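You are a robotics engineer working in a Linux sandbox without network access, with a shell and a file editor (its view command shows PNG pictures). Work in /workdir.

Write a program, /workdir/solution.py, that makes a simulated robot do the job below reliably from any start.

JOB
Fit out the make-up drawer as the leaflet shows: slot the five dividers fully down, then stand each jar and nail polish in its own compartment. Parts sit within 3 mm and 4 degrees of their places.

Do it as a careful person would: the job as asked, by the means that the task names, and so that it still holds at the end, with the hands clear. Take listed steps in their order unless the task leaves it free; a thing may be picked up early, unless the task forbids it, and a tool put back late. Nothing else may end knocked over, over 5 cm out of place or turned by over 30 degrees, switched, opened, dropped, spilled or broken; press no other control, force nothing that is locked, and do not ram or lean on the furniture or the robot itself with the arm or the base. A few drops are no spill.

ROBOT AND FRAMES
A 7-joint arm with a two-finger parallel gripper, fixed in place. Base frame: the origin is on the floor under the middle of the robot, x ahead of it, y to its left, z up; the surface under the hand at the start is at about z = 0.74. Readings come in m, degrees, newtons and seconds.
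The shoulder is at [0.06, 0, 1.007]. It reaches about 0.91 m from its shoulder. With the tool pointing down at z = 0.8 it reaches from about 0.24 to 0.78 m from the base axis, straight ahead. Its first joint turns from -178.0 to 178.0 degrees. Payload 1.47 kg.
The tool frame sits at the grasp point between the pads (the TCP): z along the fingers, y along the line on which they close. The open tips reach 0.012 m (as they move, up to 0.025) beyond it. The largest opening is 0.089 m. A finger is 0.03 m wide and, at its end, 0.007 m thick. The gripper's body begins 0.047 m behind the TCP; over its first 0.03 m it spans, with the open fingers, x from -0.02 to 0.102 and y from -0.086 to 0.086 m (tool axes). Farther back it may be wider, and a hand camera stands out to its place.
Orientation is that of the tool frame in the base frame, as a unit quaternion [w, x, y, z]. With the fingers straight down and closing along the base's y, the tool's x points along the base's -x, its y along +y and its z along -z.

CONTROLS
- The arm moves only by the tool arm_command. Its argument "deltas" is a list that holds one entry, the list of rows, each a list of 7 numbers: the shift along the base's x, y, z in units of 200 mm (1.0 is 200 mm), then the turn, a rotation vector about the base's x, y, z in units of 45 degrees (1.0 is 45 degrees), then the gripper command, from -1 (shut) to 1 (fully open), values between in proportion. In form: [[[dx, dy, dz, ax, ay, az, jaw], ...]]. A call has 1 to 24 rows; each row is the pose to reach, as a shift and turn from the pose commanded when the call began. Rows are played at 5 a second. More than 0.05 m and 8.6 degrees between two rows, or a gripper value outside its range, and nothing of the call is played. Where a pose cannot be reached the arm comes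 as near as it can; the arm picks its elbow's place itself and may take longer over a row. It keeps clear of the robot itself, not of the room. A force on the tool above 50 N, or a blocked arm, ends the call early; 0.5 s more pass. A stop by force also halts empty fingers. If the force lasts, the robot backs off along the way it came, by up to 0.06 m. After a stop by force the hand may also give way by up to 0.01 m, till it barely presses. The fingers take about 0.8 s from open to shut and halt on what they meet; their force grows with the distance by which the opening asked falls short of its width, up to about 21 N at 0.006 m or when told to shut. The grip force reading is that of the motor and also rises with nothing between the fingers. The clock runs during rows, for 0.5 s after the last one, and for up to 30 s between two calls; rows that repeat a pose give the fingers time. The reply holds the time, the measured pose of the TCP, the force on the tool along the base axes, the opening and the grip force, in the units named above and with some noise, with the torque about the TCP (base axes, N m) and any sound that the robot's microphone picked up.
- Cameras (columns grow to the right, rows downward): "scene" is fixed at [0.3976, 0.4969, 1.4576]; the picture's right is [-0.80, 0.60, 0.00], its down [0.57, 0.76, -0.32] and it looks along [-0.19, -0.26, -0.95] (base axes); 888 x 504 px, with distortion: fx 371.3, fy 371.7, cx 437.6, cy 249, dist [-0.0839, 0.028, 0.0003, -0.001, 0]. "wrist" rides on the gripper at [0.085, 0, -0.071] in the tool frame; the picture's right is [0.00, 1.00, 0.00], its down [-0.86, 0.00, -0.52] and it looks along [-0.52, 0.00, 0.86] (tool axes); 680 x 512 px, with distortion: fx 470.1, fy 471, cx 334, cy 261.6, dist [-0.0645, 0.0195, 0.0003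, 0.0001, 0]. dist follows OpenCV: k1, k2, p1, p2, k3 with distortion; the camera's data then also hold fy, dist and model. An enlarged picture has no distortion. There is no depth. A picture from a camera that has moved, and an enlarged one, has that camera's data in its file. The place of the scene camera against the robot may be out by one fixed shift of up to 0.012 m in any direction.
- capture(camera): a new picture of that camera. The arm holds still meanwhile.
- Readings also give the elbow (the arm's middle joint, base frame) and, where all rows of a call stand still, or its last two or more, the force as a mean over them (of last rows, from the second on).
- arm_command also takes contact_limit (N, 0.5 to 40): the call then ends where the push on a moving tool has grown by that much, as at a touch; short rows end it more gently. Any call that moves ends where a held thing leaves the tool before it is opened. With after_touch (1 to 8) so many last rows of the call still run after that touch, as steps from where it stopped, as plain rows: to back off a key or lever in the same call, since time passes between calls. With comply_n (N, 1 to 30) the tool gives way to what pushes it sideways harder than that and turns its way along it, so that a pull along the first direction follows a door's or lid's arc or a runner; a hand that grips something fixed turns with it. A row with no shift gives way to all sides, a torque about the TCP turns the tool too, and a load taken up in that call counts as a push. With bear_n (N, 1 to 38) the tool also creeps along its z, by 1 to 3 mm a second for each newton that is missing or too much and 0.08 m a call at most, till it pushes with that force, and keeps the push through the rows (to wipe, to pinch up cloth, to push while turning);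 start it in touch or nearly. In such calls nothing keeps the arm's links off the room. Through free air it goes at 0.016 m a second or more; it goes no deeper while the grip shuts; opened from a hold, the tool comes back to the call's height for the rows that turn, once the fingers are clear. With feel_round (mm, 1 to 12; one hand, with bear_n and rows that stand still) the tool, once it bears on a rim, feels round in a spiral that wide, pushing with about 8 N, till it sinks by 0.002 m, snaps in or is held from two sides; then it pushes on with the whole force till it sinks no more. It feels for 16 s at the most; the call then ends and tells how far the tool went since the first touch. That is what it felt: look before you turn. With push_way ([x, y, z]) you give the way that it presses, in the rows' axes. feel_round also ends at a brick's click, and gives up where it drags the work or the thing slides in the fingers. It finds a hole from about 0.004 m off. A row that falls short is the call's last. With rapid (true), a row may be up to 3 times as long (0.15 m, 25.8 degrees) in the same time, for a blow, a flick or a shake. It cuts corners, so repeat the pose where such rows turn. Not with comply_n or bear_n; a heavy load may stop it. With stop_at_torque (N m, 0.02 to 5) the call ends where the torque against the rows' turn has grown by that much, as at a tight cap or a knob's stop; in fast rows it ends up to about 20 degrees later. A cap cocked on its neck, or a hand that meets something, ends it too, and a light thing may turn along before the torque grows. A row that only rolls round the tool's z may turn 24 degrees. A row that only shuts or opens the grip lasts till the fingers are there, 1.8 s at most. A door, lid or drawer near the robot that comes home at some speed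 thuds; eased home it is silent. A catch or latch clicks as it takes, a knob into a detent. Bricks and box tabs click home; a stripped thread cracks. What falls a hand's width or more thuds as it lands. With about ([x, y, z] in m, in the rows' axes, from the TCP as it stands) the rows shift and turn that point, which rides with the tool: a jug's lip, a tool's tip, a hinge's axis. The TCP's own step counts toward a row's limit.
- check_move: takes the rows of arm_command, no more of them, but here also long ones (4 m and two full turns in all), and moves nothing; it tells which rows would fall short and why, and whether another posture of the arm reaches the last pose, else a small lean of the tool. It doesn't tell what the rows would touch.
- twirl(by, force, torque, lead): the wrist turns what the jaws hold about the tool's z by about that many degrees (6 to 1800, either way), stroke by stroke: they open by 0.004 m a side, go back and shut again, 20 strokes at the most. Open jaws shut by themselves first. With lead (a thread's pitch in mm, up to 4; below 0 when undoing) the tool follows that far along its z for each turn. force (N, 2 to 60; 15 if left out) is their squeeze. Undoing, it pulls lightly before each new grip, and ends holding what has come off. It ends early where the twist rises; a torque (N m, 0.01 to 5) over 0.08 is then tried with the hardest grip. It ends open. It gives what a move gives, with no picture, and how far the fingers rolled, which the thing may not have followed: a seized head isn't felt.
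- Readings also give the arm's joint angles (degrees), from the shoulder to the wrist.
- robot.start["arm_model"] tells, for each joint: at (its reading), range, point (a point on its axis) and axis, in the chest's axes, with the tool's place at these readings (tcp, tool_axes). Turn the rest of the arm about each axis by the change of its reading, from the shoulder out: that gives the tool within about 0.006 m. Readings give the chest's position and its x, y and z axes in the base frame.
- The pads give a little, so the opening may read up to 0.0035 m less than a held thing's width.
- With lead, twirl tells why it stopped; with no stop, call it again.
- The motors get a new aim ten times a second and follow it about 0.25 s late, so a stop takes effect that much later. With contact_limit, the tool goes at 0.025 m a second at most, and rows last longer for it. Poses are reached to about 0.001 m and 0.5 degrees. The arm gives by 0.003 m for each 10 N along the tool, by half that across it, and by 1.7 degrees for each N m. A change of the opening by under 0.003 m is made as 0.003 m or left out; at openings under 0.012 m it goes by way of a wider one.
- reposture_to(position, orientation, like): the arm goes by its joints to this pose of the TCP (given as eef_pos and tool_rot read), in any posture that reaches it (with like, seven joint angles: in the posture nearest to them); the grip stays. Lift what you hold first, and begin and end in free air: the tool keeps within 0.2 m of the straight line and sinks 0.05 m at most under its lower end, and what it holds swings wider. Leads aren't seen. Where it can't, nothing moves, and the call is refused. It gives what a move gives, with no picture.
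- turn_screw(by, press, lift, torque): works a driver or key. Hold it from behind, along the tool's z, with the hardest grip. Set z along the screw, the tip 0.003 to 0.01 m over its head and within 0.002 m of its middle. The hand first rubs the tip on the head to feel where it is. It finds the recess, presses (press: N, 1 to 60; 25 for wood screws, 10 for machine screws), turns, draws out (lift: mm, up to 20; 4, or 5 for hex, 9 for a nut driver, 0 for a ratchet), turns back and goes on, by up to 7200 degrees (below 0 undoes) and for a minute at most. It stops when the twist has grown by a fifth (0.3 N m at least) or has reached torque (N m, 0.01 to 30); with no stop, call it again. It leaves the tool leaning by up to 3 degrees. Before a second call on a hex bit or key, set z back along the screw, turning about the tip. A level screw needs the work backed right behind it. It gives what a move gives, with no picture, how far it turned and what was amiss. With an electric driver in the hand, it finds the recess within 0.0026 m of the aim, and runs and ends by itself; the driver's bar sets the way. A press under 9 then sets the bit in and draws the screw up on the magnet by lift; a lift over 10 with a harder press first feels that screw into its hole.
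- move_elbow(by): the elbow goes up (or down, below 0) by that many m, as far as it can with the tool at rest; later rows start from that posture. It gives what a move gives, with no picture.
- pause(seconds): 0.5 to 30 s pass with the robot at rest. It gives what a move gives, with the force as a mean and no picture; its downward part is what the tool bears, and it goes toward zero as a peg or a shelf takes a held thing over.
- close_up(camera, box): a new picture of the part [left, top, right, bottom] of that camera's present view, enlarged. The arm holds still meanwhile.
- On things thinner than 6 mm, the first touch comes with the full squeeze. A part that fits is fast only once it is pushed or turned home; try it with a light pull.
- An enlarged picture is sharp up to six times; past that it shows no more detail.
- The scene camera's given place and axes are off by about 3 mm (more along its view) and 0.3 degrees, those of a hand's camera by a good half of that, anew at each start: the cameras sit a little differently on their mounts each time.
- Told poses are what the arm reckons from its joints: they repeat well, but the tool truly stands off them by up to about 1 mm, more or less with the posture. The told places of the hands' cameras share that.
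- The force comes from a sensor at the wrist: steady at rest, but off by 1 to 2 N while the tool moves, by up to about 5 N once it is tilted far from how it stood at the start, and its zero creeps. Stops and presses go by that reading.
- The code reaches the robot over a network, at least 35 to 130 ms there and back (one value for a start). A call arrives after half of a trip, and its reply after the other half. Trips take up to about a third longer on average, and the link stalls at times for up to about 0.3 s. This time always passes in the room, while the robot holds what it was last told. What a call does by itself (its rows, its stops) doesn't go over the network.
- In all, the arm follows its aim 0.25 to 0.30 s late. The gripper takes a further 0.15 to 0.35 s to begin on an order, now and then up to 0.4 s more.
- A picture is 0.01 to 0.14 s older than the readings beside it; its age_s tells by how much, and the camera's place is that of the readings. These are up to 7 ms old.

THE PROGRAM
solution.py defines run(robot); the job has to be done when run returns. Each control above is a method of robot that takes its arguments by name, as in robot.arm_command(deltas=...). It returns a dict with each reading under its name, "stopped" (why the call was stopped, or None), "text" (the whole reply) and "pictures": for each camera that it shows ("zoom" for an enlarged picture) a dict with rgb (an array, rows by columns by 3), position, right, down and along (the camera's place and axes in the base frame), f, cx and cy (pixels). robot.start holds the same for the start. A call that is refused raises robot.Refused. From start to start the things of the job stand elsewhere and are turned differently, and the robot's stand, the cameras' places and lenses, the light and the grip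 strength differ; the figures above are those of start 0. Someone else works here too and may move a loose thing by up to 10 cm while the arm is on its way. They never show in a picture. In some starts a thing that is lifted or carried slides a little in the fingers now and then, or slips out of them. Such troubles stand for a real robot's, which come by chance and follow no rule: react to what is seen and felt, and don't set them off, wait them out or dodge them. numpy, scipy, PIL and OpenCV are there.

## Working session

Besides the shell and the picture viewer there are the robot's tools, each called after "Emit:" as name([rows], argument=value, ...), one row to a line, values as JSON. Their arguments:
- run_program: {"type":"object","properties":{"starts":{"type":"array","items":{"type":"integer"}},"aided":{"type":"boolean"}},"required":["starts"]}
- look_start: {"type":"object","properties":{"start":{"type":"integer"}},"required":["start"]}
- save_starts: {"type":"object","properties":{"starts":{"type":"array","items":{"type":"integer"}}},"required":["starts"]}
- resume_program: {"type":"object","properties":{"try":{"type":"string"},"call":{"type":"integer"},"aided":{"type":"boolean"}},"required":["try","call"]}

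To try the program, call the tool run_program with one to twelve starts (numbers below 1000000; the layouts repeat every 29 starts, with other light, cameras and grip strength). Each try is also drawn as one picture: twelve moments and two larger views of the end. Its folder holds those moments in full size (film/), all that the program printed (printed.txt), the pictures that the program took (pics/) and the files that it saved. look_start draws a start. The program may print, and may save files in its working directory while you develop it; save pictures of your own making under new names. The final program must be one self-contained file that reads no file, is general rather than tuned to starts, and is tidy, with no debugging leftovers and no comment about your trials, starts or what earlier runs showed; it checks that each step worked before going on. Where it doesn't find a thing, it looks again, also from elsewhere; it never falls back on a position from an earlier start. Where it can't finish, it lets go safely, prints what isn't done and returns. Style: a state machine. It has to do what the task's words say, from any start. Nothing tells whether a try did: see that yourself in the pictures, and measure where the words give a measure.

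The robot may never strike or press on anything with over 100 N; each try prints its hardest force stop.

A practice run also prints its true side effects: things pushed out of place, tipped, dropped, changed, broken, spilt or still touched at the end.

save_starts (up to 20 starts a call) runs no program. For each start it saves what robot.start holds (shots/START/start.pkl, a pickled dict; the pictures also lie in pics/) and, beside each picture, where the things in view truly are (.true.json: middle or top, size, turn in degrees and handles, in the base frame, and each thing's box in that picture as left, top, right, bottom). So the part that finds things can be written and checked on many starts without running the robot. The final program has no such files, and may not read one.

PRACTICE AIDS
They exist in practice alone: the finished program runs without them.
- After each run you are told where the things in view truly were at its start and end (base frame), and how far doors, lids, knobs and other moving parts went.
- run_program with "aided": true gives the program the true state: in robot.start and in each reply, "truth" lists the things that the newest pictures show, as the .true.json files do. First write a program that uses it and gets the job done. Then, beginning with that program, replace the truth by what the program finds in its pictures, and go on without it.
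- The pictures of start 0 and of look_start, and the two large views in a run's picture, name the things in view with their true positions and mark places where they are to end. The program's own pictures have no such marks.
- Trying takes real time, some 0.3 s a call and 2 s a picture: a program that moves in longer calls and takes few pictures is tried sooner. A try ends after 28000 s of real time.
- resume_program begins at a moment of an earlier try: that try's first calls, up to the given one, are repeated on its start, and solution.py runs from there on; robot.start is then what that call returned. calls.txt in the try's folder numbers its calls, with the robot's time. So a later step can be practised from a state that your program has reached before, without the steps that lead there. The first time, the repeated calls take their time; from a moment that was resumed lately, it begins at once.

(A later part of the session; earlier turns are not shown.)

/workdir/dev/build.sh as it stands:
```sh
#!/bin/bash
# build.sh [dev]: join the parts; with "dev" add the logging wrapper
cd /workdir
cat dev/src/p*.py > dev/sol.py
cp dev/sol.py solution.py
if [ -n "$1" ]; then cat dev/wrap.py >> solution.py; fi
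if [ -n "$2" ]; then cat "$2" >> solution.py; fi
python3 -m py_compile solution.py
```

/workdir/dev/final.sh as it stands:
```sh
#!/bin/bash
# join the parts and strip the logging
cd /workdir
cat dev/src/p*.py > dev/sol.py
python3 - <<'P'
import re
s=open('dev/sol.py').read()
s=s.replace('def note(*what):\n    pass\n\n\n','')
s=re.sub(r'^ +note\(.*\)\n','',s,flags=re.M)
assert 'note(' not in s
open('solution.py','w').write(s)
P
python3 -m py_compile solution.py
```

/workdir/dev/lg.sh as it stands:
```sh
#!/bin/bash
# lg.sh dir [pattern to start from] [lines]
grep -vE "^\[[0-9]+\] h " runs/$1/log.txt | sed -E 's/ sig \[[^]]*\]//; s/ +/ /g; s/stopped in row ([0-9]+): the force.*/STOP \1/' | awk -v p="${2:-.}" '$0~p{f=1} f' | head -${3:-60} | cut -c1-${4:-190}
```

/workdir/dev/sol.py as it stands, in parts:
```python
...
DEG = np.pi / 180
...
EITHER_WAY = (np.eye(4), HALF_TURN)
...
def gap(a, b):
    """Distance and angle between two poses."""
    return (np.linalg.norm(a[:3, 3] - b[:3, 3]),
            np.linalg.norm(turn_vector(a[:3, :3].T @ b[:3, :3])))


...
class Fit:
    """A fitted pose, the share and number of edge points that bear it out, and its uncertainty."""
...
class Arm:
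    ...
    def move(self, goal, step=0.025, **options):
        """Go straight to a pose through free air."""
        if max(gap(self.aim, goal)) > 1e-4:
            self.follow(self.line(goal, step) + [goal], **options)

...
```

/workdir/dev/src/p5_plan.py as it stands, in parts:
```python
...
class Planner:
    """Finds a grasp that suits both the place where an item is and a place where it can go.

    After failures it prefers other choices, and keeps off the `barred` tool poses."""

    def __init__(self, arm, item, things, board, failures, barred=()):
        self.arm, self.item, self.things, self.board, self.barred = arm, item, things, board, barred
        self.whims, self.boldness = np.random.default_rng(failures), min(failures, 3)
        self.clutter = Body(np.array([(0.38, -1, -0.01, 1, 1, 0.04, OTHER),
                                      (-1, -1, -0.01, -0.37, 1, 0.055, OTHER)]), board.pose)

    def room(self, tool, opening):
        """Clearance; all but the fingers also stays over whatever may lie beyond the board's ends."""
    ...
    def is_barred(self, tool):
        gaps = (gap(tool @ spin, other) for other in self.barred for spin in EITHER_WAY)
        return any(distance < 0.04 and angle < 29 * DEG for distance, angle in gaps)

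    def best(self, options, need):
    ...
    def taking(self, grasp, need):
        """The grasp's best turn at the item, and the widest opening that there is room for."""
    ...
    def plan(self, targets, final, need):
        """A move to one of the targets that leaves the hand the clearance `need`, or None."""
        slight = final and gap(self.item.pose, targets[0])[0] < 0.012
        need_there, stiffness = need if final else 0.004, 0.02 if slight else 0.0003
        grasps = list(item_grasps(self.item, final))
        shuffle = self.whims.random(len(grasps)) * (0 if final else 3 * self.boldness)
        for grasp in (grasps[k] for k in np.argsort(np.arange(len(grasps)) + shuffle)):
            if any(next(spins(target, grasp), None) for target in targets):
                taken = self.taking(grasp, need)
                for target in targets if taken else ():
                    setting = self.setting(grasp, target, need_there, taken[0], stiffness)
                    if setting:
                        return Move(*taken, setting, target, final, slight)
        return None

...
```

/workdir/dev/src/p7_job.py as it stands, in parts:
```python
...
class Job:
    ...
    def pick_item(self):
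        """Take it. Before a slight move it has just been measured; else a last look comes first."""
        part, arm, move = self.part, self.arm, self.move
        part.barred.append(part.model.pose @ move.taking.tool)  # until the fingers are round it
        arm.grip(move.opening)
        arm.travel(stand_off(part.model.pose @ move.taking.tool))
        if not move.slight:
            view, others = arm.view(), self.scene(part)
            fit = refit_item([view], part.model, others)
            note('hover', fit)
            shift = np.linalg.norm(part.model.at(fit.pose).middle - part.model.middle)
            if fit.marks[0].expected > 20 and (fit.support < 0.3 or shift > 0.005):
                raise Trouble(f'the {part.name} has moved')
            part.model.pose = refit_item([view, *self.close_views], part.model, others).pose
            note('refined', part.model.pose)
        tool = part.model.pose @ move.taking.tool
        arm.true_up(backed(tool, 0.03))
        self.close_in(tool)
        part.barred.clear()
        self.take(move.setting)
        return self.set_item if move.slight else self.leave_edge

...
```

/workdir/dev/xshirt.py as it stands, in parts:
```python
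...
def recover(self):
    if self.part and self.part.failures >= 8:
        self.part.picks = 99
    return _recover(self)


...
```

Emit:
run_program(starts=[18,27,23,47], aided=true)

```text
start 18: the program ran to its end; ended at 988 s after 548 calls; force stops 0; side effects: none; picture: runs/041_start18/film.png
truly, at the start (base frame, m): make-up drawer middle [0.331, 0.457, 0.788], turned -45.0 degrees; long divider middle [0.093, 0.678, 0.769], turned 45.0 degrees; long divider middle [0.117, 0.654, 0.769], turned 45.0 degrees; short divider middle [0.141, 0.631, 0.769], turned 45.0 degrees; short divider middle [0.165, 0.607, 0.769], turned 45.0 degrees; short divider middle [0.19, 0.583, 0.769], turned 45.0 degrees; pink jar middle [0.63, 0.28, 0.777], turned -161.0 degrees; blue jar middle [0.5, 0.142, 0.777], turned 29.0 degrees; yellow jar middle [0.506, 0.256, 0.777], turned -127.0 degrees; red nail polish middle [0.545, 0.349, 0.779], turned 175.0 degrees; purple nail polish middle [0.629, 0.462, 0.757], turned 128.0 degrees; teal nail polish middle [0.389, 0.231, 0.779], turned 93.0 degrees; green work board middle [0.324, 0.45, 0.751], turned -45.0 degrees
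truly, at the end (base frame, m): make-up drawer middle [0.331, 0.457, 0.788], turned -45.0 degrees; long divider middle [0.093, 0.678, 0.769], turned 45.0 degrees; long divider middle [0.117, 0.654, 0.769], turned 45.0 degrees; short divider middle [0.141, 0.631, 0.769], turned 45.0 degrees; short divider middle [0.165, 0.607, 0.769], turned 45.0 degrees; short divider middle [0.19, 0.583, 0.769], turned 45.0 degrees; pink jar middle [0.315, 0.58, 0.783], turned -96.0 degrees; blue jar middle [0.363, 0.533, 0.783], turned 96.0 degrees; yellow jar middle [0.454, 0.442, 0.783], turned -146.0 degrees; red nail polish middle [0.225, 0.489, 0.785], turned -142.0 degrees; purple nail polish middle [0.364, 0.443, 0.785], turned 82.0 degrees; green work board middle [0.324, 0.45, 0.751], turned -45.0 degrees
Trouble in leave_edge (pink jar): let go
Trouble in leave_edge (yellow jar): let go
Trouble in leave_edge (blue jar): let go
Trouble in pick_item (teal nail polish): the teal nail polish has moved
Trouble in find_item (teal nail polish): the teal nail polish has moved
Trouble in leave_edge (teal nail polish): let go
Trouble in leave_edge (purple nail polish): let go
Trouble in carry_item (purple nail polish): the drawer is not seen
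Trouble in leave_edge (red nail polish): let go
items done [True, True, True, True, True, True] 9

start 27: the program ran to its end; ended at 949 s after 498 calls; force stops 0; side effects: none; picture: runs/041_start27/film.png
truly, at the start (base frame, m): make-up drawer middle [0.227, 0.491, 0.788], turned -45.0 degrees; long divider middle [-0.01, 0.714, 0.769], turned 45.0 degrees; long divider middle [0.014, 0.69, 0.769], turned 45.0 degrees; short divider middle [0.038, 0.666, 0.769], turned 45.0 degrees; short divider middle [0.062, 0.642, 0.769], turned 45.0 degrees; short divider middle [0.086, 0.618, 0.769], turned 45.0 degrees; pink jar middle [0.554, 0.368, 0.777], turned 146.0 degrees; blue jar middle [0.332, 0.133, 0.777], turned -21.0 degrees; yellow jar middle [0.152, 0.327, 0.777], turned 73.0 degrees; red nail polish middle [0.436, 0.522, 0.779], turned 144.0 degrees; purple nail polish middle [0.443, 0.439, 0.779], turned -133.0 degrees; teal nail polish middle [0.337, 0.234, 0.779], turned 26.0 degrees; green work board middle [0.22, 0.484, 0.751], turned -45.0 degrees; folded teal t-shirt middle [0.596, 0.125, 0.771], turned -44.0 degrees; folded teal t-shirt middle [0.599, 0.134, 0.75], turned -46.0 degrees
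truly, at the end (base frame, m): make-up drawer middle [0.227, 0.491, 0.788], turned -45.0 degrees; long divider middle [-0.01, 0.714, 0.769], turned 45.0 degrees; long divider middle [0.014, 0.69, 0.769], turned 45.0 degrees; short divider middle [0.038, 0.666, 0.769], turned 45.0 degrees; short divider middle [0.062, 0.642, 0.769], turned 45.0 degrees; short divider middle [0.086, 0.618, 0.769], turned 45.0 degrees; pink jar middle [0.212, 0.614, 0.783], turned -145.0 degrees; blue jar middle [0.258, 0.568, 0.783], turned 67.0 degrees; yellow jar middle [0.351, 0.477, 0.783], turned 46.0 degrees; red nail polish middle [0.53, 0.246, 0.763], turned -172.0 degrees; purple nail polish middle [0.258, 0.478, 0.785], turned -98.0 degrees; teal nail polish middle [0.26, 0.387, 0.785], turned -21.0 degrees; folded teal t-shirt middle [0.599, 0.119, 0.771], turned -46.0 degrees; folded teal t-shirt middle [0.601, 0.132, 0.75], turned -47.0 degrees; chest leaflet middle [0.805, 0.437, 0.873], turned -45.0 degrees
Trouble in leave_edge (pink jar): let go
Trouble in leave_edge (yellow jar): let go
Trouble in leave_edge (blue jar): let go
Trouble in leave_edge (teal nail polish): let go
Trouble in leave_edge (purple nail polish): let go
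Trouble in leave_edge (red nail polish): let go
Trouble in pick_item (red nail polish): the fingers met something
Trouble in pick_item (red nail polish): the fingers met something
Trouble in pick_item (red nail polish): the fingers met something
Trouble in pick_item (red nail polish): the fingers met something
Trouble in pick_item (red nail polish): the fingers met something
Trouble in pick_item (red nail polish): the fingers met something
Trouble in pick_item (red nail polish): the fingers met something
Trouble in pick_item (red nail polish): the fingers met something
items done [True, True, True, True, True, False] 14

start 23: the program ran to its end; ended at 1172 s after 638 calls; force stops 0; side effects: none; picture: runs/041_start23/film.png
truly, at the start (base frame, m): make-up drawer middle [0.184, 0.538, 0.788], turned -46.0 degrees; long divider middle [-0.049, 0.765, 0.769], turned 44.0 degrees; long divider middle [-0.025, 0.741, 0.769], turned 44.0 degrees; short divider middle [-0.001, 0.716, 0.769], turned 44.0 degrees; short divider middle [0.022, 0.692, 0.769], turned 44.0 degrees; short divider middle [0.046, 0.667, 0.769], turned 44.0 degrees; pink jar middle [0.459, 0.43, 0.777], turned -89.0 degrees; blue jar middle [0.289, 0.221, 0.777], turned 70.0 degrees; yellow jar middle [0.39, 0.26, 0.777], turned -98.0 degrees; red nail polish middle [0.468, 0.561, 0.757], turned -42.0 degrees; purple nail polish middle [0.323, 0.412, 0.779], turned 149.0 degrees; teal nail polish middle [0.304, 0.319, 0.779], turned 109.0 degrees; folded teal t-shirt middle [0.56, 0.16, 0.771], turned -44.0 degrees; folded teal t-shirt middle [0.563, 0.17, 0.75], turned -46.0 degrees
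truly, at the end (base frame, m): make-up drawer middle [0.184, 0.538, 0.788], turned -46.0 degrees; long divider middle [-0.049, 0.765, 0.769], turned 44.0 degrees; long divider middle [-0.025, 0.741, 0.769], turned 44.0 degrees; short divider middle [-0.001, 0.716, 0.769], turned 44.0 degrees; short divider middle [0.022, 0.692, 0.769], turned 44.0 degrees; short divider middle [0.046, 0.667, 0.769], turned 44.0 degrees; pink jar middle [0.172, 0.662, 0.783], turned 57.0 degrees; blue jar middle [0.217, 0.614, 0.783], turned 109.0 degrees; yellow jar middle [0.308, 0.521, 0.783], turned -128.0 degrees; red nail polish middle [0.08, 0.572, 0.785], turned -120.0 degrees; purple nail polish middle [0.217, 0.524, 0.785], turned 122.0 degrees; teal nail polish middle [0.216, 0.432, 0.785], turned 80.0 degrees; green work board middle [0.177, 0.531, 0.751], turned -46.0 degrees; drawer leaflet middle [0.371, 0.811, 0.873], turned -50.0 degrees
Trouble in leave_edge (pink jar): let go
Trouble in leave_edge (yellow jar): let go
Trouble in find_item (yellow jar): the yellow jar has moved
Trouble in pick_item (yellow jar): stopped in row 4: the held thing left the tool; the commanded pose is now the measured one
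Trouble in leave_edge (blue jar): let go
Trouble in carry_item (blue jar): the drawer is not seen
Trouble in carry_item (blue jar): the drawer is not seen
Trouble in carry_item (blue jar): the drawer is not seen
Trouble in leave_edge (teal nail polish): let go
Trouble in leave_edge (purple nail polish): let go
Trouble in leave_edge (red nail polish): let go
items done [True, True, True, True, True, True] 11

start 47: the program ran to its end; ended at 1149 s after 612 calls; force stops 0; side effects: none; picture: runs/041_start47/film.png
truly, at the start (base frame, m): make-up drawer middle [0.331, 0.457, 0.788], turned -45.0 degrees; long divider middle [0.093, 0.678, 0.769], turned 45.0 degrees; long divider middle [0.117, 0.654, 0.769], turned 45.0 degrees; short divider middle [0.141, 0.631, 0.769], turned 45.0 degrees; short divider middle [0.165, 0.607, 0.769], turned 45.0 degrees; short divider middle [0.19, 0.583, 0.769], turned 45.0 degrees; pink jar middle [0.63, 0.28, 0.777], turned -161.0 degrees; blue jar middle [0.5, 0.142, 0.777], turned 29.0 degrees; yellow jar middle [0.506, 0.256, 0.777], turned -127.0 degrees; red nail polish middle [0.545, 0.349, 0.779], turned 175.0 degrees; purple nail polish middle [0.629, 0.462, 0.757], turned 128.0 degrees; teal nail polish middle [0.389, 0.231, 0.779], turned 93.0 degrees; green work board middle [0.324, 0.45, 0.751], turned -45.0 degrees
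truly, at the end (base frame, m): make-up drawer middle [0.331, 0.457, 0.788], turned -45.0 degrees; long divider middle [0.093, 0.678, 0.769], turned 45.0 degrees; long divider middle [0.117, 0.654, 0.769], turned 45.0 degrees; short divider middle [0.141, 0.631, 0.769], turned 45.0 degrees; short divider middle [0.165, 0.607, 0.769], turned 45.0 degrees; short divider middle [0.19, 0.583, 0.769], turned 45.0 degrees; pink jar middle [0.315, 0.58, 0.783], turned -101.0 degrees; blue jar middle [0.362, 0.534, 0.783], turned 40.0 degrees; yellow jar middle [0.454, 0.443, 0.783], turned -168.0 degrees; red nail polish middle [0.225, 0.49, 0.785], turned -59.0 degrees; purple nail polish middle [0.363, 0.443, 0.785], turned 74.0 degrees; teal nail polish middle [0.364, 0.351, 0.785], turned 161.0 degrees; green work board middle [0.324, 0.45, 0.751], turned -45.0 degrees; drawer leaflet middle [0.561, 0.699, 0.873], turned -46.0 degrees
Trouble in leave_edge (pink jar): let go
Trouble in leave_edge (yellow jar): let go
Trouble in leave_edge (blue jar): let go
Trouble in leave_edge (teal nail polish): let go
Trouble in leave_edge (purple nail polish): let go
Trouble in carry_item (purple nail polish): the drawer is not seen
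Trouble in leave_edge (red nail polish): let go
Trouble in pick_item (red nail polish): stopped in row 4: the force on the tool changed by as much as was asked; the commanded pose now lies on the row's line, as far along as the tool got
Trouble in pick_item (red nail polish): the fingers met something
Trouble in pick_item (red nail polish): the fingers met something
items done [True, True, True, True, True, True] 10
```

```bash
cd /workdir; bash dev/lg.sh 041_start27 "DROPPED red" 60 260; echo ======; grep -B8 "drawer is not seen" runs/041_start23/log.txt | sed -E 's/ sig \[[^]]*\]//; s/ +/ /g' | cut -c1-260 | head -40
```

```text
[348] DROPPED red nail polish [0.5007 0.2626 0.769 ]
[348] TROUBLE leave_edge let go
[348] == recover red nail polish
[349] == find_item red nail polish
[357] locate red nail polish Fit([508.3 266. 756. ] yaw 134.92 tilt 62.77 sup 0.78 n 129)
[357] == plan_move red nail polish
[357] move False P([548.5 226.7 788.9] yaw 135.49 tilt 129.2) P([412.4 329.1 813.7] yaw 135.00 tilt 168.0) 0.0382 [ 3.5334 0. 64.6713] 12 False
[357] == pick_item red nail polish
[362] hover Fit([508. 264.7 756.4] yaw 135.40 tilt 62.77 sup 0.66 n 57)
[362] refined P([508.4 265.5 756.3] yaw 135.40 tilt 62.8)
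[366] TROUBLE pick_item the fingers met something
[366] == recover red nail polish
[367] == find_item red nail polish
[375] locate red nail polish Fit([507.9 266.7 754.9] yaw 135.39 tilt 63.81 sup 0.81 n 139)
[375] == plan_move red nail polish
[375] move False P([545.3 229.7 796.5] yaw 135.27 tilt 161.2) P([420.3 337.2 814.6] yaw -150.00 tilt 135.0) 0.0382 [14.1385 0. 65.6342] 45 False
[375] == pick_item red nail polish
[380] hover Fit([507.5 266.6 754.8] yaw 135.37 tilt 63.81 sup 0.69 n 60)
[380] refined P([507.7 266.7 754.8] yaw 135.37 tilt 63.8)
[384] TROUBLE pick_item the fingers met something
[384] == recover red nail polish
[385] == find_item red nail polish
[393] locate red nail polish Fit([508.8 268.2 754.1] yaw 135.37 tilt 62.89 sup 0.79 n 136)
[393] == plan_move red nail polish
[393] move False P([551.9 234.5 793.4] yaw 110.14 tilt 145.3) P([444.5 281.1 815.3] yaw -120.00 tilt 144.0) 0.0382 [10.1781 -5.8763 66.332 ] 36 False
[393] == pick_item red nail polish
[398] hover Fit([507.8 267. 754.2] yaw 135.80 tilt 62.89 sup 0.70 n 60)
[398] refined P([508.9 268.3 754.1] yaw 135.80 tilt 62.9)
[402] TROUBLE pick_item the fingers met something
[402] == recover red nail polish
[403] == find_item red nail polish
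[411] locate red nail polish Fit([509.1 268.3 753.5] yaw 135.79 tilt 60.43 sup 0.74 n 122)
[415] locate red nail polish Fit([509.1 268.1 752.9] yaw 135.77 tilt 61.39 sup 0.81 n 203)
[415] == plan_move red nail polish
[415] move False P([542.8 226.4 793.5] yaw -19.33 tilt 146.5) P([409. 316.4 815.3] yaw 60.00 tilt 144.0) 0.0382 [10.1781 5.8763 66.332 ] 36 False
[415] == pick_item red nail polish
[420] hover Fit([510.5 267. 753.9] yaw 135.30 tilt 61.40 sup 0.34 n 33)
[420] refined P([509.1 268.2 752.9] yaw 135.30 tilt 61.4)
[424] TROUBLE pick_item the fingers met something
[424] == recover red nail polish
[425] == find_item red nail polish
[433] locate red nail polish Fit([508.8 268.1 754.8] yaw 135.30 tilt 63.37 sup 0.81 n 140)
[433] == plan_move red nail polish
[433] move False P([539.2 238.3 798. ] yaw 135.45 tilt 165.4) P([441.7 250.9 786.5] yaw 77.90 tilt 168.0) 0.0382 [19.5579 0. 57.358 ] 78 False
[433] == pick_item red nail polish
[438] hover Fit([507.5 268.1 754.3] yaw 135.51 tilt 63.37 sup 0.52 n 41)
[438] refined P([508.7 268.4 754.6] yaw 135.50 tilt 63.4)
[442] TROUBLE pick_item the fingers met something
[442] == recover red nail polish
[443] == find_item red nail polish
[451] locate red nail polish Fit([509. 268.2 754.4] yaw 135.50 tilt 62.96 sup 0.81 n 139)
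[451] == plan_move red nail polish
[451] move False P([533.2 231. 795.5] yaw 142.03 tilt 148.1) P([425.8 268.2 786.5] yaw 80.53 tilt 168.0) 0.0382 [16.9377 9.779 57.358 ] 78 False
[451] == pick_item red nail polish
[456] hover Fit([507.8 268.9 753.7] yaw 135.76 tilt 62.97 sup 0.58 n 46)
[456] refined P([508.6 268.3 754.1] yaw 135.76 tilt 63.0)
[460] TROUBLE pick_item the fingers met something
[460] == recover red nail polish
[461] == find_item red nail polish
[469] locate red nail polish Fit([509.4 268.5 755.4] yaw 135.79 tilt 65.01 sup 0.80 n 131)
======
[233] move True P([434.2 237.4 805.7] yaw 45.00 tilt 180.0) P([213.2 606.8 820.7] yaw 74.09 tilt 180.0) 0.071 [-5.3033 -5.3033 65.7264] 0 False
[233] == pick_item blue jar
[237] hover Fit([439.8 243.1 739.9] yaw 0.00 tilt 0.00 sup 0.65 n 35)
[237] refined P([439.6 242.9 739.9] yaw -0.00 tilt 0.0)
[241] gripped R([434.6 238.1 805.4] F[-0.2, -0.1, 0.2] T[-0.02, -0.03, 0.01] w48.8 ff25.3 )
[242] == leave_edge blue jar
[242] == carry_item blue jar
[246] drawer Fit([192.4 546.5 749. ] yaw -45.99 tilt 0.00 sup 0.93 n 27)
[246] TROUBLE carry_item the drawer is not seen
--
[266] move True P([433.9 239. 805.6] yaw 30.00 tilt 180.0) P([213.7 606.8 820.7] yaw 74.00 tilt 180.0) 0.071 [-6.4952 -3.75 65.7264] 0 False
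[266] == pick_item blue jar
[270] hover Fit([440.8 243.2 739.9] yaw -0.00 tilt 0.00 sup 0.64 n 37)
[270] refined P([440.5 243. 739.8] yaw -0.00 tilt 0.0)
[274] gripped R([434.2 239.9 805.3] F[-0.3, 0.3, 0.0] T[-0.05, -0.05, 0.0] w48.4 ff24.6 )
[275] == leave_edge blue jar
[275] == carry_item blue jar
[279] drawer Fit([192.6 546.5 749. ] yaw -45.99 tilt 0.00 sup 0.94 n 29)
[279] TROUBLE carry_item the drawer is not seen
--
[299] move True P([434. 239.6 805.7] yaw 30.00 tilt 180.0) P([213.8 606.9 820.7] yaw 74.01 tilt 180.0) 0.071 [-6.4952 -3.75 65.7264] 0 False
[299] == pick_item blue jar
[303] hover Fit([441.1 243.8 739.9] yaw -0.00 tilt 0.00 sup 0.64 n 37)
[303] refined P([440.7 243.5 739.8] yaw 0.00 tilt 0.0)
[307] gripped R([435. 240.2 805.7] F[-0.5, 0.2, -0.2] T[-0.04, -0.08, 0.01] w48.0 ff24.3 )
[308] == leave_edge blue jar
[308] == carry_item blue jar
[312] drawer Fit([192.7 546.4 749. ] yaw -45.97 tilt 0.00 sup 0.93 n 28)
[312] TROUBLE carry_item the drawer is not seen
```

View /workdir/runs/041_start27/film.png

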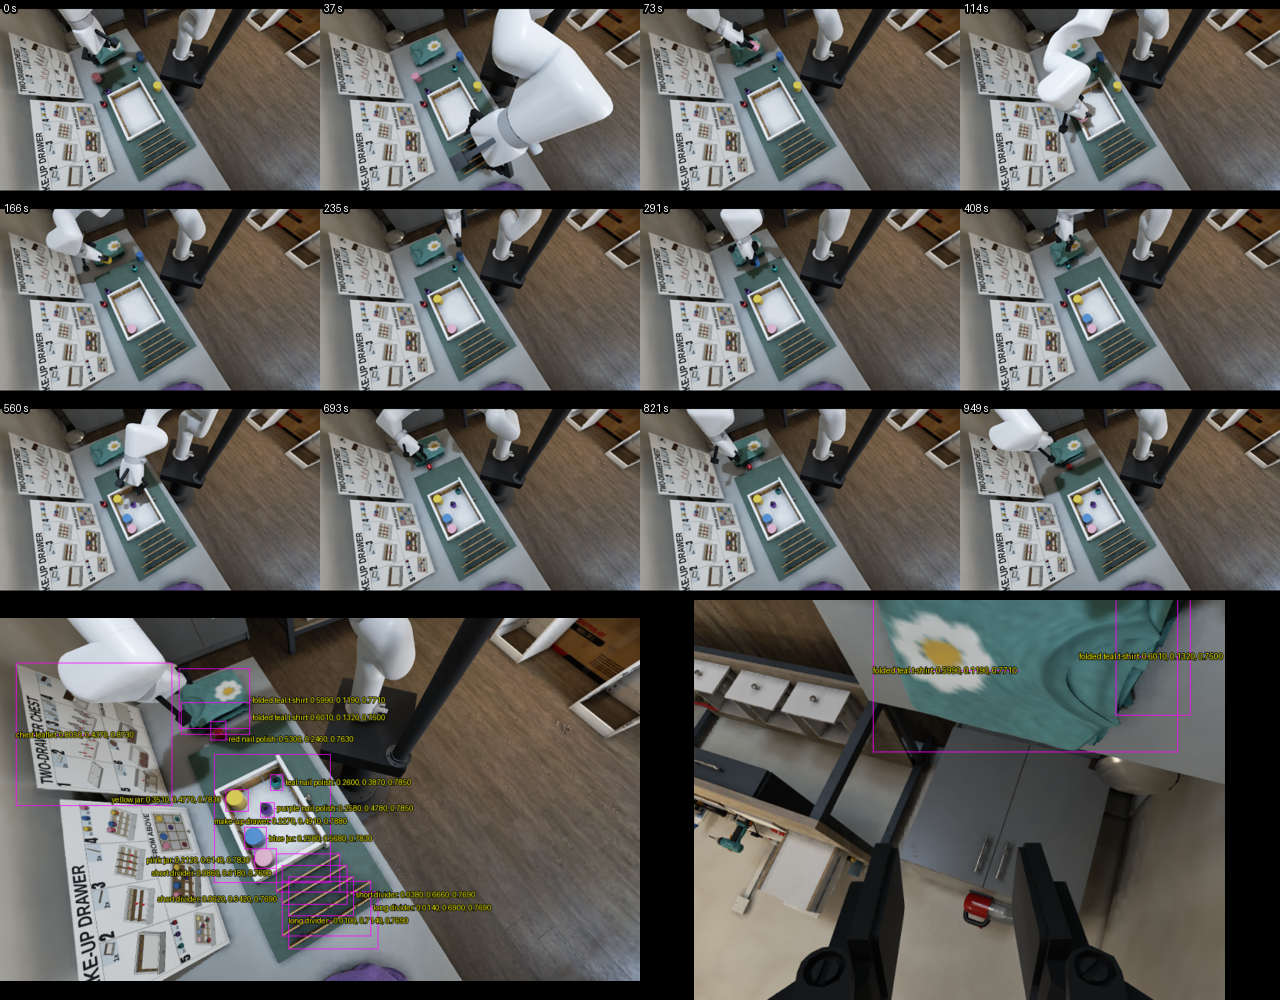

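```bash
cd /workdir; python3 - <<'E'
import glob,re,numpy as np
ns=[]
for f in sorted(glob.glob('runs/0[123]*/log.txt')):
    st=''
    for l in open(f):
        m=re.match(r'\[\d+\] == (\w+)',l)
        if m: st=m.group(1)
        m=re.search(r'drawer Fit.*sup (\S+) n (\d+)',l)
        if m and st=='carry_item': ns.append((int(m.group(2)),float(m.group(1)),f.split('/')[1]))
ns.sort(); print(len(ns),ns[:12])
E
grep -l "drawer is not seen" runs/*/printed.txt
python3 - <<'E'
p='/workdir/dev/src/p5_plan.py'; s=open(p).read()
s=s.replace('''    After failures it prefers other choices, and keeps off the `barred` tool poses."""
''','''    After failures it prefers other choices. `barred` lists grasps, in the base frame, that the hand did not get to."""
''')
s=s.replace('''        gaps = (gap(tool @ spin, other) for other in self.barred for spin in EITHER_WAY)
        return any(distance < 0.04 and angle < 29 * DEG for distance, angle in gaps)
''','''        gaps = (gap(tool @ spin, other.tool) for other in self.barred for spin in EITHER_WAY)
        return any(distance < 0.025 and angle < 29 * DEG for distance, angle in gaps)
''')
s=s.replace('''        for grasp in (grasps[k] for k in np.argsort(np.arange(len(grasps)) + shuffle)):
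''','''        tries = [sum(other.width == grasp.width for other in self.barred) for grasp in grasps]
        for grasp in (grasps[k] for k in np.lexsort((np.arange(len(grasps)) + shuffle, tries))):
''')
open(p,'w').write(s)
p='/workdir/dev/src/p7_job.py'; s=open(p).read()
s=s.replace('''        part.barred.append(part.model.pose @ move.taking.tool)  # until the fingers are round it
''','''        part.barred.append(replace(move.taking, tool=part.model.pose @ move.taking.tool))  # until it is reached
''')
open(p,'w').write(s)
E
cd /workdir; awk '{ if (length($0)>119) print FILENAME": "FNR }' dev/src/*.py; sed -i 's/self.part.failures >= 8/self.part.failures >= 12/' dev/xshirt.py; bash dev/build.sh dev dev/xshirt.py; bash dev/lg.sh 041_start47 "DROPPED red" 70 200 | grep -E "move|TROUBLE|locate"
```

```text
400 [(48, 0.6, '029_start4'), (48, 0.62, '016_start202'), (49, 0.6, '023_start322'), (51, 0.65, '025_start353'), (52, 0.66, '022_start307'), (53, 0.65, '031_start1'), (55, 0.69, '024_start6'), (55, 0.7, '023_start324'), (56, 0.7, '021_start303'), (57, 0.9, '023_start342'), (58, 0.72, '030_start363'), (59, 0.72, '022_start317')]
runs/041_start18/printed.txt
runs/041_start23/printed.txt
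runs/041_start47/printed.txt
dev/src/p7_job.py: 413
dev/src/p7_job.py: 595
[446] TROUBLE leave_edge let go
[455] locate red nail polish Fit([543.5 152.9 759.7] yaw 134.33 tilt 83.65 sup 0.66 n 107)
[459] locate red nail polish Fit([543. 152.1 757.8] yaw 134.92 tilt 81.13 sup 0.68 n 164)
[459] == plan_move red nail polish
[459] move False P([587.8 106.9 774.1] yaw 135.13 tilt 144.0) P([490.5 192.1 813.2] yaw -135.00 tilt 126.0) 0.0382 [16.1762 0. 64.2314] 54 False
[465] TROUBLE pick_item STOP 4
[474] locate red nail polish Fit([543.2 152. 756. ] yaw 135.48 tilt 78.29 sup 0.60 n 104)
[478] locate red nail polish Fit([542.6 151.8 755.9] yaw 133.96 tilt 78.90 sup 0.60 n 155)
[478] == plan_move red nail polish
[478] move False P([580.3 115.1 786.2] yaw 135.70 tilt 179.1) P([467.5 148. 786.5] yaw 65.98 tilt 168.0) 0.0382 [19.5579 0. 57.358 ] 78 False
[487] TROUBLE pick_item the fingers met something
[496] locate red nail polish Fit([542.5 152.2 755.8] yaw 135.29 tilt 79.37 sup 0.59 n 98)
[500] locate red nail polish Fit([541.9 151.9 755.4] yaw 135.55 tilt 80.20 sup 0.63 n 160)
[500] == plan_move red nail polish
[500] move False P([570.3 124.6 779.8] yaw -43.91 tilt 140.2) P([492.7 213.5 784.2] yaw -109.54 tilt 150.0) 0.0382 [17.3161 -0. 42.926 ] 120 False
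[509] TROUBLE pick_item the fingers met something
[518] locate red nail polish Fit([543.7 149.8 754.2] yaw 137.78 tilt 67.34 sup 0.53 n 87)
[522] locate red nail polish Fit([542.2 152. 756.1] yaw 135.52 tilt 80.99 sup 0.61 n 153)
[522] == plan_move red nail polish
[522] move False P([550.6 143.9 774.4] yaw 135.94 tilt 171.0) P([466.8 240.2 783.2] yaw 72.10 tilt 180.0) 0.0578 [16.2503 0. 14.4 ] 90 False
[551] locate red nail polish Fit([471. 252.3 766. ] yaw -107.39 tilt 93.84 sup 0.45 n 69)
[554] locate red nail polish Fit([471.3 252.7 765.6] yaw -108.44 tilt 90.83 sup 0.53 n 122)
[554] == plan_move red nail polish
[554] move False P([450.2 191.7 783.1] yaw 71.14 tilt 144.0) P([454.9 227.2 813.2] yaw -135.00 tilt 126.0) 0.0382 [16.1762 0. 64.2314] 54 False
[565] REFUSED reposture_to it found no way there; nothing moved
[584] locate red nail polish Fit([465.3 239.6 747.9] yaw 0.00 tilt 1.11 sup 0.74 n 128)
[587] locate red nail polish Fit([465.3 239.6 748.1] yaw 0.01 tilt 1.31 sup 0.70 n 187)
[587] == plan_move red nail polish
[587] move True P([466.4 238.9 811. ] yaw 15.00 tilt 180.0) P([224.8 488.4 817. ] yaw 45.29 tilt 180.0) 0.0382 [ 0. 0. 61.9949] 0 False
```

```bash
cd /workdir; sed -n '413p;595p' dev/src/p7_job.py | cut -c1-60; bash dev/build.sh dev dev/xshirt.py
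```

```text
        note('rescue', self.move.grasp.width, self.move.taki
        note('move', self.move.final, part.model.pose @ self
```

Emit:
run_program(starts=[27,47,56,76], aided=true)

```text
start 27: the program ran to its end; ended at 750 s after 432 calls; force stops 0; side effects: none; picture: runs/042_start27/film.png
truly, at the start (base frame, m): make-up drawer middle [0.227, 0.491, 0.788], turned -45.0 degrees; long divider middle [-0.01, 0.714, 0.769], turned 45.0 degrees; long divider middle [0.014, 0.69, 0.769], turned 45.0 degrees; short divider middle [0.038, 0.666, 0.769], turned 45.0 degrees; short divider middle [0.062, 0.642, 0.769], turned 45.0 degrees; short divider middle [0.086, 0.618, 0.769], turned 45.0 degrees; pink jar middle [0.554, 0.368, 0.777], turned 146.0 degrees; blue jar middle [0.332, 0.133, 0.777], turned -21.0 degrees; yellow jar middle [0.152, 0.327, 0.777], turned 73.0 degrees; red nail polish middle [0.436, 0.522, 0.779], turned 144.0 degrees; purple nail polish middle [0.443, 0.439, 0.779], turned -133.0 degrees; teal nail polish middle [0.337, 0.234, 0.779], turned 26.0 degrees; green work board middle [0.22, 0.484, 0.751], turned -45.0 degrees; folded teal t-shirt middle [0.596, 0.125, 0.771], turned -44.0 degrees; folded teal t-shirt middle [0.599, 0.134, 0.75], turned -46.0 degrees
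truly, at the end (base frame, m): make-up drawer middle [0.227, 0.491, 0.788], turned -45.0 degrees; long divider middle [-0.01, 0.714, 0.769], turned 45.0 degrees; long divider middle [0.014, 0.69, 0.769], turned 45.0 degrees; short divider middle [0.038, 0.666, 0.769], turned 45.0 degrees; short divider middle [0.062, 0.642, 0.769], turned 45.0 degrees; short divider middle [0.086, 0.618, 0.769], turned 45.0 degrees; pink jar middle [0.212, 0.614, 0.783], turned -144.0 degrees; blue jar middle [0.258, 0.568, 0.783], turned -88.0 degrees; yellow jar middle [0.35, 0.476, 0.783], turned 42.0 degrees; red nail polish middle [0.122, 0.524, 0.785], turned -138.0 degrees; purple nail polish middle [0.259, 0.477, 0.785], turned -97.0 degrees; teal nail polish middle [0.26, 0.386, 0.785], turned -17.0 degrees; green work board middle [0.22, 0.484, 0.751], turned -45.0 degrees
Trouble in leave_edge (pink jar): let go
Trouble in leave_edge (yellow jar): let go
Trouble in leave_edge (blue jar): let go
Trouble in leave_edge (teal nail polish): let go
Trouble in leave_edge (purple nail polish): let go
Trouble in leave_edge (red nail polish): let go
Trouble in pick_item (red nail polish): the fingers met something
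items done [True, True, True, True, True, True] 7

start 47: the program ran to its end; ended at 869 s after 479 calls; force stops 0; side effects: none; picture: runs/042_start47/film.png
truly, at the start (base frame, m): make-up drawer middle [0.331, 0.457, 0.788], turned -45.0 degrees; long divider middle [0.093, 0.678, 0.769], turned 45.0 degrees; long divider middle [0.117, 0.654, 0.769], turned 45.0 degrees; short divider middle [0.141, 0.631, 0.769], turned 45.0 degrees; short divider middle [0.165, 0.607, 0.769], turned 45.0 degrees; short divider middle [0.19, 0.583, 0.769], turned 45.0 degrees; pink jar middle [0.63, 0.28, 0.777], turned -161.0 degrees; blue jar middle [0.5, 0.142, 0.777], turned 29.0 degrees; yellow jar middle [0.506, 0.256, 0.777], turned -127.0 degrees; red nail polish middle [0.545, 0.349, 0.779], turned 175.0 degrees; purple nail polish middle [0.629, 0.462, 0.757], turned 128.0 degrees; teal nail polish middle [0.389, 0.231, 0.779], turned 93.0 degrees; green work board middle [0.324, 0.45, 0.751], turned -45.0 degrees
truly, at the end (base frame, m): make-up drawer middle [0.331, 0.457, 0.788], turned -45.0 degrees; long divider middle [0.093, 0.678, 0.769], turned 45.0 degrees; long divider middle [0.117, 0.654, 0.769], turned 45.0 degrees; short divider middle [0.141, 0.631, 0.769], turned 45.0 degrees; short divider middle [0.165, 0.607, 0.769], turned 45.0 degrees; short divider middle [0.19, 0.583, 0.769], turned 45.0 degrees; pink jar middle [0.315, 0.58, 0.783], turned -101.0 degrees; blue jar middle [0.361, 0.534, 0.783], turned 66.0 degrees; yellow jar middle [0.455, 0.443, 0.783], turned -167.0 degrees; red nail polish middle [0.225, 0.49, 0.785], turned -75.0 degrees; purple nail polish middle [0.363, 0.444, 0.785], turned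 157.0 degrees; teal nail polish middle [0.365, 0.352, 0.785], turned 166.0 degrees; green work board middle [0.324, 0.45, 0.751], turned -45.0 degrees
Trouble in leave_edge (pink jar): let go
Trouble in leave_edge (yellow jar): let go
Trouble in leave_edge (blue jar): let go
Trouble in leave_edge (teal nail polish): let go
Trouble in leave_edge (purple nail polish): let go
Trouble in leave_edge (red nail polish): let go
Trouble in pick_item (red nail polish): stopped in row 4: the force on the tool changed by as much as was asked; the commanded pose now lies on the row's line, as far along as the tool got
items done [True, True, True, True, True, True] 7

start 56: the program ran to its end; ended at 926 s after 523 calls; force stops 0; side effects: none; picture: runs/042_start56/film.png
truly, at the start (base frame, m): make-up drawer middle [0.227, 0.491, 0.788], turned -45.0 degrees; long divider middle [-0.01, 0.714, 0.769], turned 45.0 degrees; long divider middle [0.014, 0.69, 0.769], turned 45.0 degrees; short divider middle [0.038, 0.666, 0.769], turned 45.0 degrees; short divider middle [0.062, 0.642, 0.769], turned 45.0 degrees; short divider middle [0.086, 0.618, 0.769], turned 45.0 degrees; pink jar middle [0.554, 0.368, 0.777], turned 146.0 degrees; blue jar middle [0.332, 0.133, 0.777], turned -21.0 degrees; yellow jar middle [0.152, 0.327, 0.777], turned 73.0 degrees; red nail polish middle [0.436, 0.522, 0.779], turned 144.0 degrees; purple nail polish middle [0.443, 0.439, 0.779], turned -133.0 degrees; teal nail polish middle [0.337, 0.234, 0.779], turned 26.0 degrees; folded teal t-shirt middle [0.596, 0.125, 0.771], turned -44.0 degrees; folded teal t-shirt middle [0.599, 0.134, 0.75], turned -46.0 degrees; green work board middle [0.22, 0.484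, 0.751], turned -45.0 degrees
truly, at the end (base frame, m): make-up drawer middle [0.227, 0.491, 0.788], turned -45.0 degrees; long divider middle [-0.01, 0.714, 0.769], turned 45.0 degrees; long divider middle [0.014, 0.69, 0.769], turned 45.0 degrees; short divider middle [0.038, 0.666, 0.769], turned 45.0 degrees; short divider middle [0.062, 0.642, 0.769], turned 45.0 degrees; short divider middle [0.086, 0.618, 0.769], turned 45.0 degrees; pink jar middle [0.213, 0.614, 0.783], turned -34.0 degrees; blue jar middle [0.258, 0.569, 0.783], turned 84.0 degrees; yellow jar middle [0.35, 0.475, 0.783], turned 52.0 degrees; red nail polish middle [0.122, 0.524, 0.785], turned -135.0 degrees; purple nail polish middle [0.26, 0.477, 0.785], turned -29.0 degrees; teal nail polish middle [0.26, 0.385, 0.785], turned -17.0 degrees; green work board middle [0.22, 0.484, 0.751], turned -45.0 degrees
Trouble in pick_item (pink jar): the part is not between the fingers
Trouble in find_item (pink jar): the pink jar has moved
Trouble in leave_edge (pink jar): let go
Trouble in leave_edge (yellow jar): let go
Trouble in leave_edge (blue jar): let go
Trouble in find_item (blue jar): the blue jar has moved
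Trouble in leave_edge (teal nail polish): let go
Trouble in leave_edge (purple nail polish): let go
Trouble in pick_item (purple nail polish): the fingers met something
Trouble in leave_edge (red nail polish): let go
Trouble in pick_item (red nail polish): stopped in row 5: the force on the tool changed by as much as was asked; the commanded pose now lies on the row's line, as far along as the tool got
items done [True, True, True, True, True, True] 11

start 76: the program ran to its end; ended at 876 s after 483 calls; force stops 0; side effects: none; picture: runs/042_start76/film.png
truly, at the start (base frame, m): make-up drawer middle [0.331, 0.457, 0.788], turned -45.0 degrees; long divider middle [0.093, 0.678, 0.769], turned 45.0 degrees; long divider middle [0.117, 0.654, 0.769], turned 45.0 degrees; short divider middle [0.141, 0.631, 0.769], turned 45.0 degrees; short divider middle [0.165, 0.607, 0.769], turned 45.0 degrees; short divider middle [0.19, 0.583, 0.769], turned 45.0 degrees; pink jar middle [0.63, 0.28, 0.777], turned -161.0 degrees; blue jar middle [0.5, 0.142, 0.777], turned 29.0 degrees; yellow jar middle [0.506, 0.256, 0.777], turned -127.0 degrees; red nail polish middle [0.545, 0.349, 0.779], turned 175.0 degrees; purple nail polish middle [0.629, 0.462, 0.757], turned 128.0 degrees; teal nail polish middle [0.389, 0.231, 0.779], turned 93.0 degrees; folded teal t-shirt middle [0.702, 0.09, 0.771], turned -44.0 degrees; folded teal t-shirt middle [0.705, 0.099, 0.75], turned -46.0 degrees; green work board middle [0.324, 0.45, 0.751], turned -45.0 degrees
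truly, at the end (base frame, m): make-up drawer middle [0.331, 0.457, 0.788], turned -45.0 degrees; long divider middle [0.093, 0.678, 0.769], turned 45.0 degrees; long divider middle [0.117, 0.654, 0.769], turned 45.0 degrees; short divider middle [0.141, 0.631, 0.769], turned 45.0 degrees; short divider middle [0.165, 0.607, 0.769], turned 45.0 degrees; short divider middle [0.19, 0.583, 0.769], turned 45.0 degrees; pink jar middle [0.315, 0.58, 0.783], turned -98.0 degrees; blue jar middle [0.362, 0.534, 0.783], turned 107.0 degrees; yellow jar middle [0.454, 0.442, 0.783], turned -172.0 degrees; red nail polish middle [0.225, 0.49, 0.785], turned -141.0 degrees; purple nail polish middle [0.362, 0.443, 0.785], turned 168.0 degrees; green work board middle [0.324, 0.45, 0.751], turned -45.0 degrees; drawer leaflet middle [0.561, 0.699, 0.873], turned -46.0 degrees
Trouble in leave_edge (pink jar): let go
Trouble in leave_edge (yellow jar): stopped in row 4: the held thing left the tool; the commanded pose is now the measured one
Trouble in find_item (yellow jar): the yellow jar has moved
Trouble in leave_edge (blue jar): let go
Trouble in leave_edge (teal nail polish): let go
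Trouble in leave_edge (purple nail polish): let go
Trouble in leave_edge (red nail polish): let go
items done [True, True, True, True, True, True] 7
```

```bash
cd /workdir; bash dev/final.sh; cp solution.py dev/final_043.py; awk '{ if (length($0)>m) m=length($0) } END {print "longest line", m}' solution.py; grep -c -E "note\(|practice|truth|pickle|open\(" solution.py; diff dev/final_040.py solution.py
```

```text
longest line 119
0
1279c1279
<     After failures it prefers other choices."""
---
>     After failures it prefers other choices. `barred` lists grasps, in the base frame, that the hand did not get to."""
1281,1282c1281,1282
<     def __init__(self, arm, item, things, board, failures):
<         self.arm, self.item, self.things, self.board = arm, item, things, board
---
>     def __init__(self, arm, item, things, board, failures, barred=()):
>         self.arm, self.item, self.things, self.board, self.barred = arm, item, things, board, barred
1298a1299,1302
>     def is_barred(self, tool):
>         gaps = (gap(tool @ spin, other.tool) for other in self.barred for spin in EITHER_WAY)
>         return any(distance < 0.025 and angle < 29 * DEG for distance, angle in gaps)
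> 
1302c1306
<             if room >= need and self.arm.can_work_at(tool, stand_off(tool)):
---
>             if room >= need and not self.is_barred(tool) and self.arm.can_work_at(tool, stand_off(tool)):
1337c1341,1342
<         for grasp in (grasps[k] for k in np.argsort(np.arange(len(grasps)) + shuffle)):
---
>         tries = [sum(other.width == grasp.width for other in self.barred) for grasp in grasps]
>         for grasp in (grasps[k] for k in np.lexsort((np.arange(len(grasps)) + shuffle, tries))):
1674a1680
>     barred: list = field(default_factory=list)
2200c2206
<         """Choose a grasp, and where the item goes with it."""
---
>         """Choose a grasp, and where the item goes with it. One that the hand did not get to comes last."""
2202c2208,2212
<         move = self.move = Planner(self.arm, part.model, self.scene(part), self.board, part.failures).next_move(place)
---
>         planner = Planner(self.arm, part.model, self.scene(part), self.board, part.failures, part.barred)
>         move = self.move = planner.next_move(place)
>         if not move and part.barred:
>             part.barred.clear()
>             return self.plan_move
2214a2225
>         part.barred.append(replace(move.taking, tool=part.model.pose @ move.taking.tool))  # until it is reached
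2226a2238
>         part.barred.clear()
```

Emit:
run_program(starts=[424], aided=false)

```text
start 424: the program ran to its end; ended at 951 s after 619 calls; force stops 0; side effects: none; picture: runs/043_start424/film.png
truly, at the start (base frame, m): make-up drawer middle [0.331, 0.457, 0.788], turned -45.0 degrees; long divider middle [0.093, 0.678, 0.769], turned 45.0 degrees; long divider middle [0.117, 0.654, 0.769], turned 45.0 degrees; short divider middle [0.141, 0.631, 0.769], turned 45.0 degrees; short divider middle [0.165, 0.607, 0.769], turned 45.0 degrees; short divider middle [0.19, 0.583, 0.769], turned 45.0 degrees; pink jar middle [0.63, 0.28, 0.777], turned -161.0 degrees; blue jar middle [0.5, 0.142, 0.777], turned 29.0 degrees; yellow jar middle [0.506, 0.256, 0.777], turned -127.0 degrees; red nail polish middle [0.545, 0.349, 0.779], turned 175.0 degrees; purple nail polish middle [0.629, 0.462, 0.757], turned 128.0 degrees; teal nail polish middle [0.389, 0.231, 0.779], turned 93.0 degrees; purple t-shirt middle [-0.02, 0.839, 0.773], its own corners (two of the hem, then the upper outer ends) [[0.036, 0.814, 0.741], [-0.033, 0.816, 0.741], [-0.087, 0.921, 0.744], [-0.014, 0.885, 0.741]], the middle of its top edge [-0.008, 0.869, 0.802], 18% lying open; green work board middle [0.324, 0.45, 0.751], turned -45.0 degrees
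truly, at the end (base frame, m): make-up drawer middle [0.331, 0.457, 0.788], turned -45.0 degrees; long divider middle [0.318, 0.443, 0.775], turned 135.0 degrees; long divider middle [0.363, 0.489, 0.775], turned 135.0 degrees; short divider middle [0.294, 0.511, 0.775], turned 45.0 degrees; short divider middle [0.34, 0.466, 0.775], turned 45.0 degrees; short divider middle [0.387, 0.421, 0.775], turned 45.0 degrees; pink jar middle [0.316, 0.579, 0.783], turned -100.0 degrees; blue jar middle [0.362, 0.535, 0.783], turned 89.0 degrees; yellow jar middle [0.455, 0.443, 0.783], turned -157.0 degrees; red nail polish middle [0.225, 0.488, 0.785], turned -170.0 degrees; purple nail polish middle [0.364, 0.443, 0.785], turned 127.0 degrees; teal nail polish middle [0.365, 0.352, 0.785], turned 108.0 degrees; green work board middle [0.324, 0.45, 0.751], turned -45.0 degrees
Trouble in pick_divider (short divider): stopped in row 4: the held thing left the tool; the commanded pose is now the measured one
The drawer is fitted out.
```

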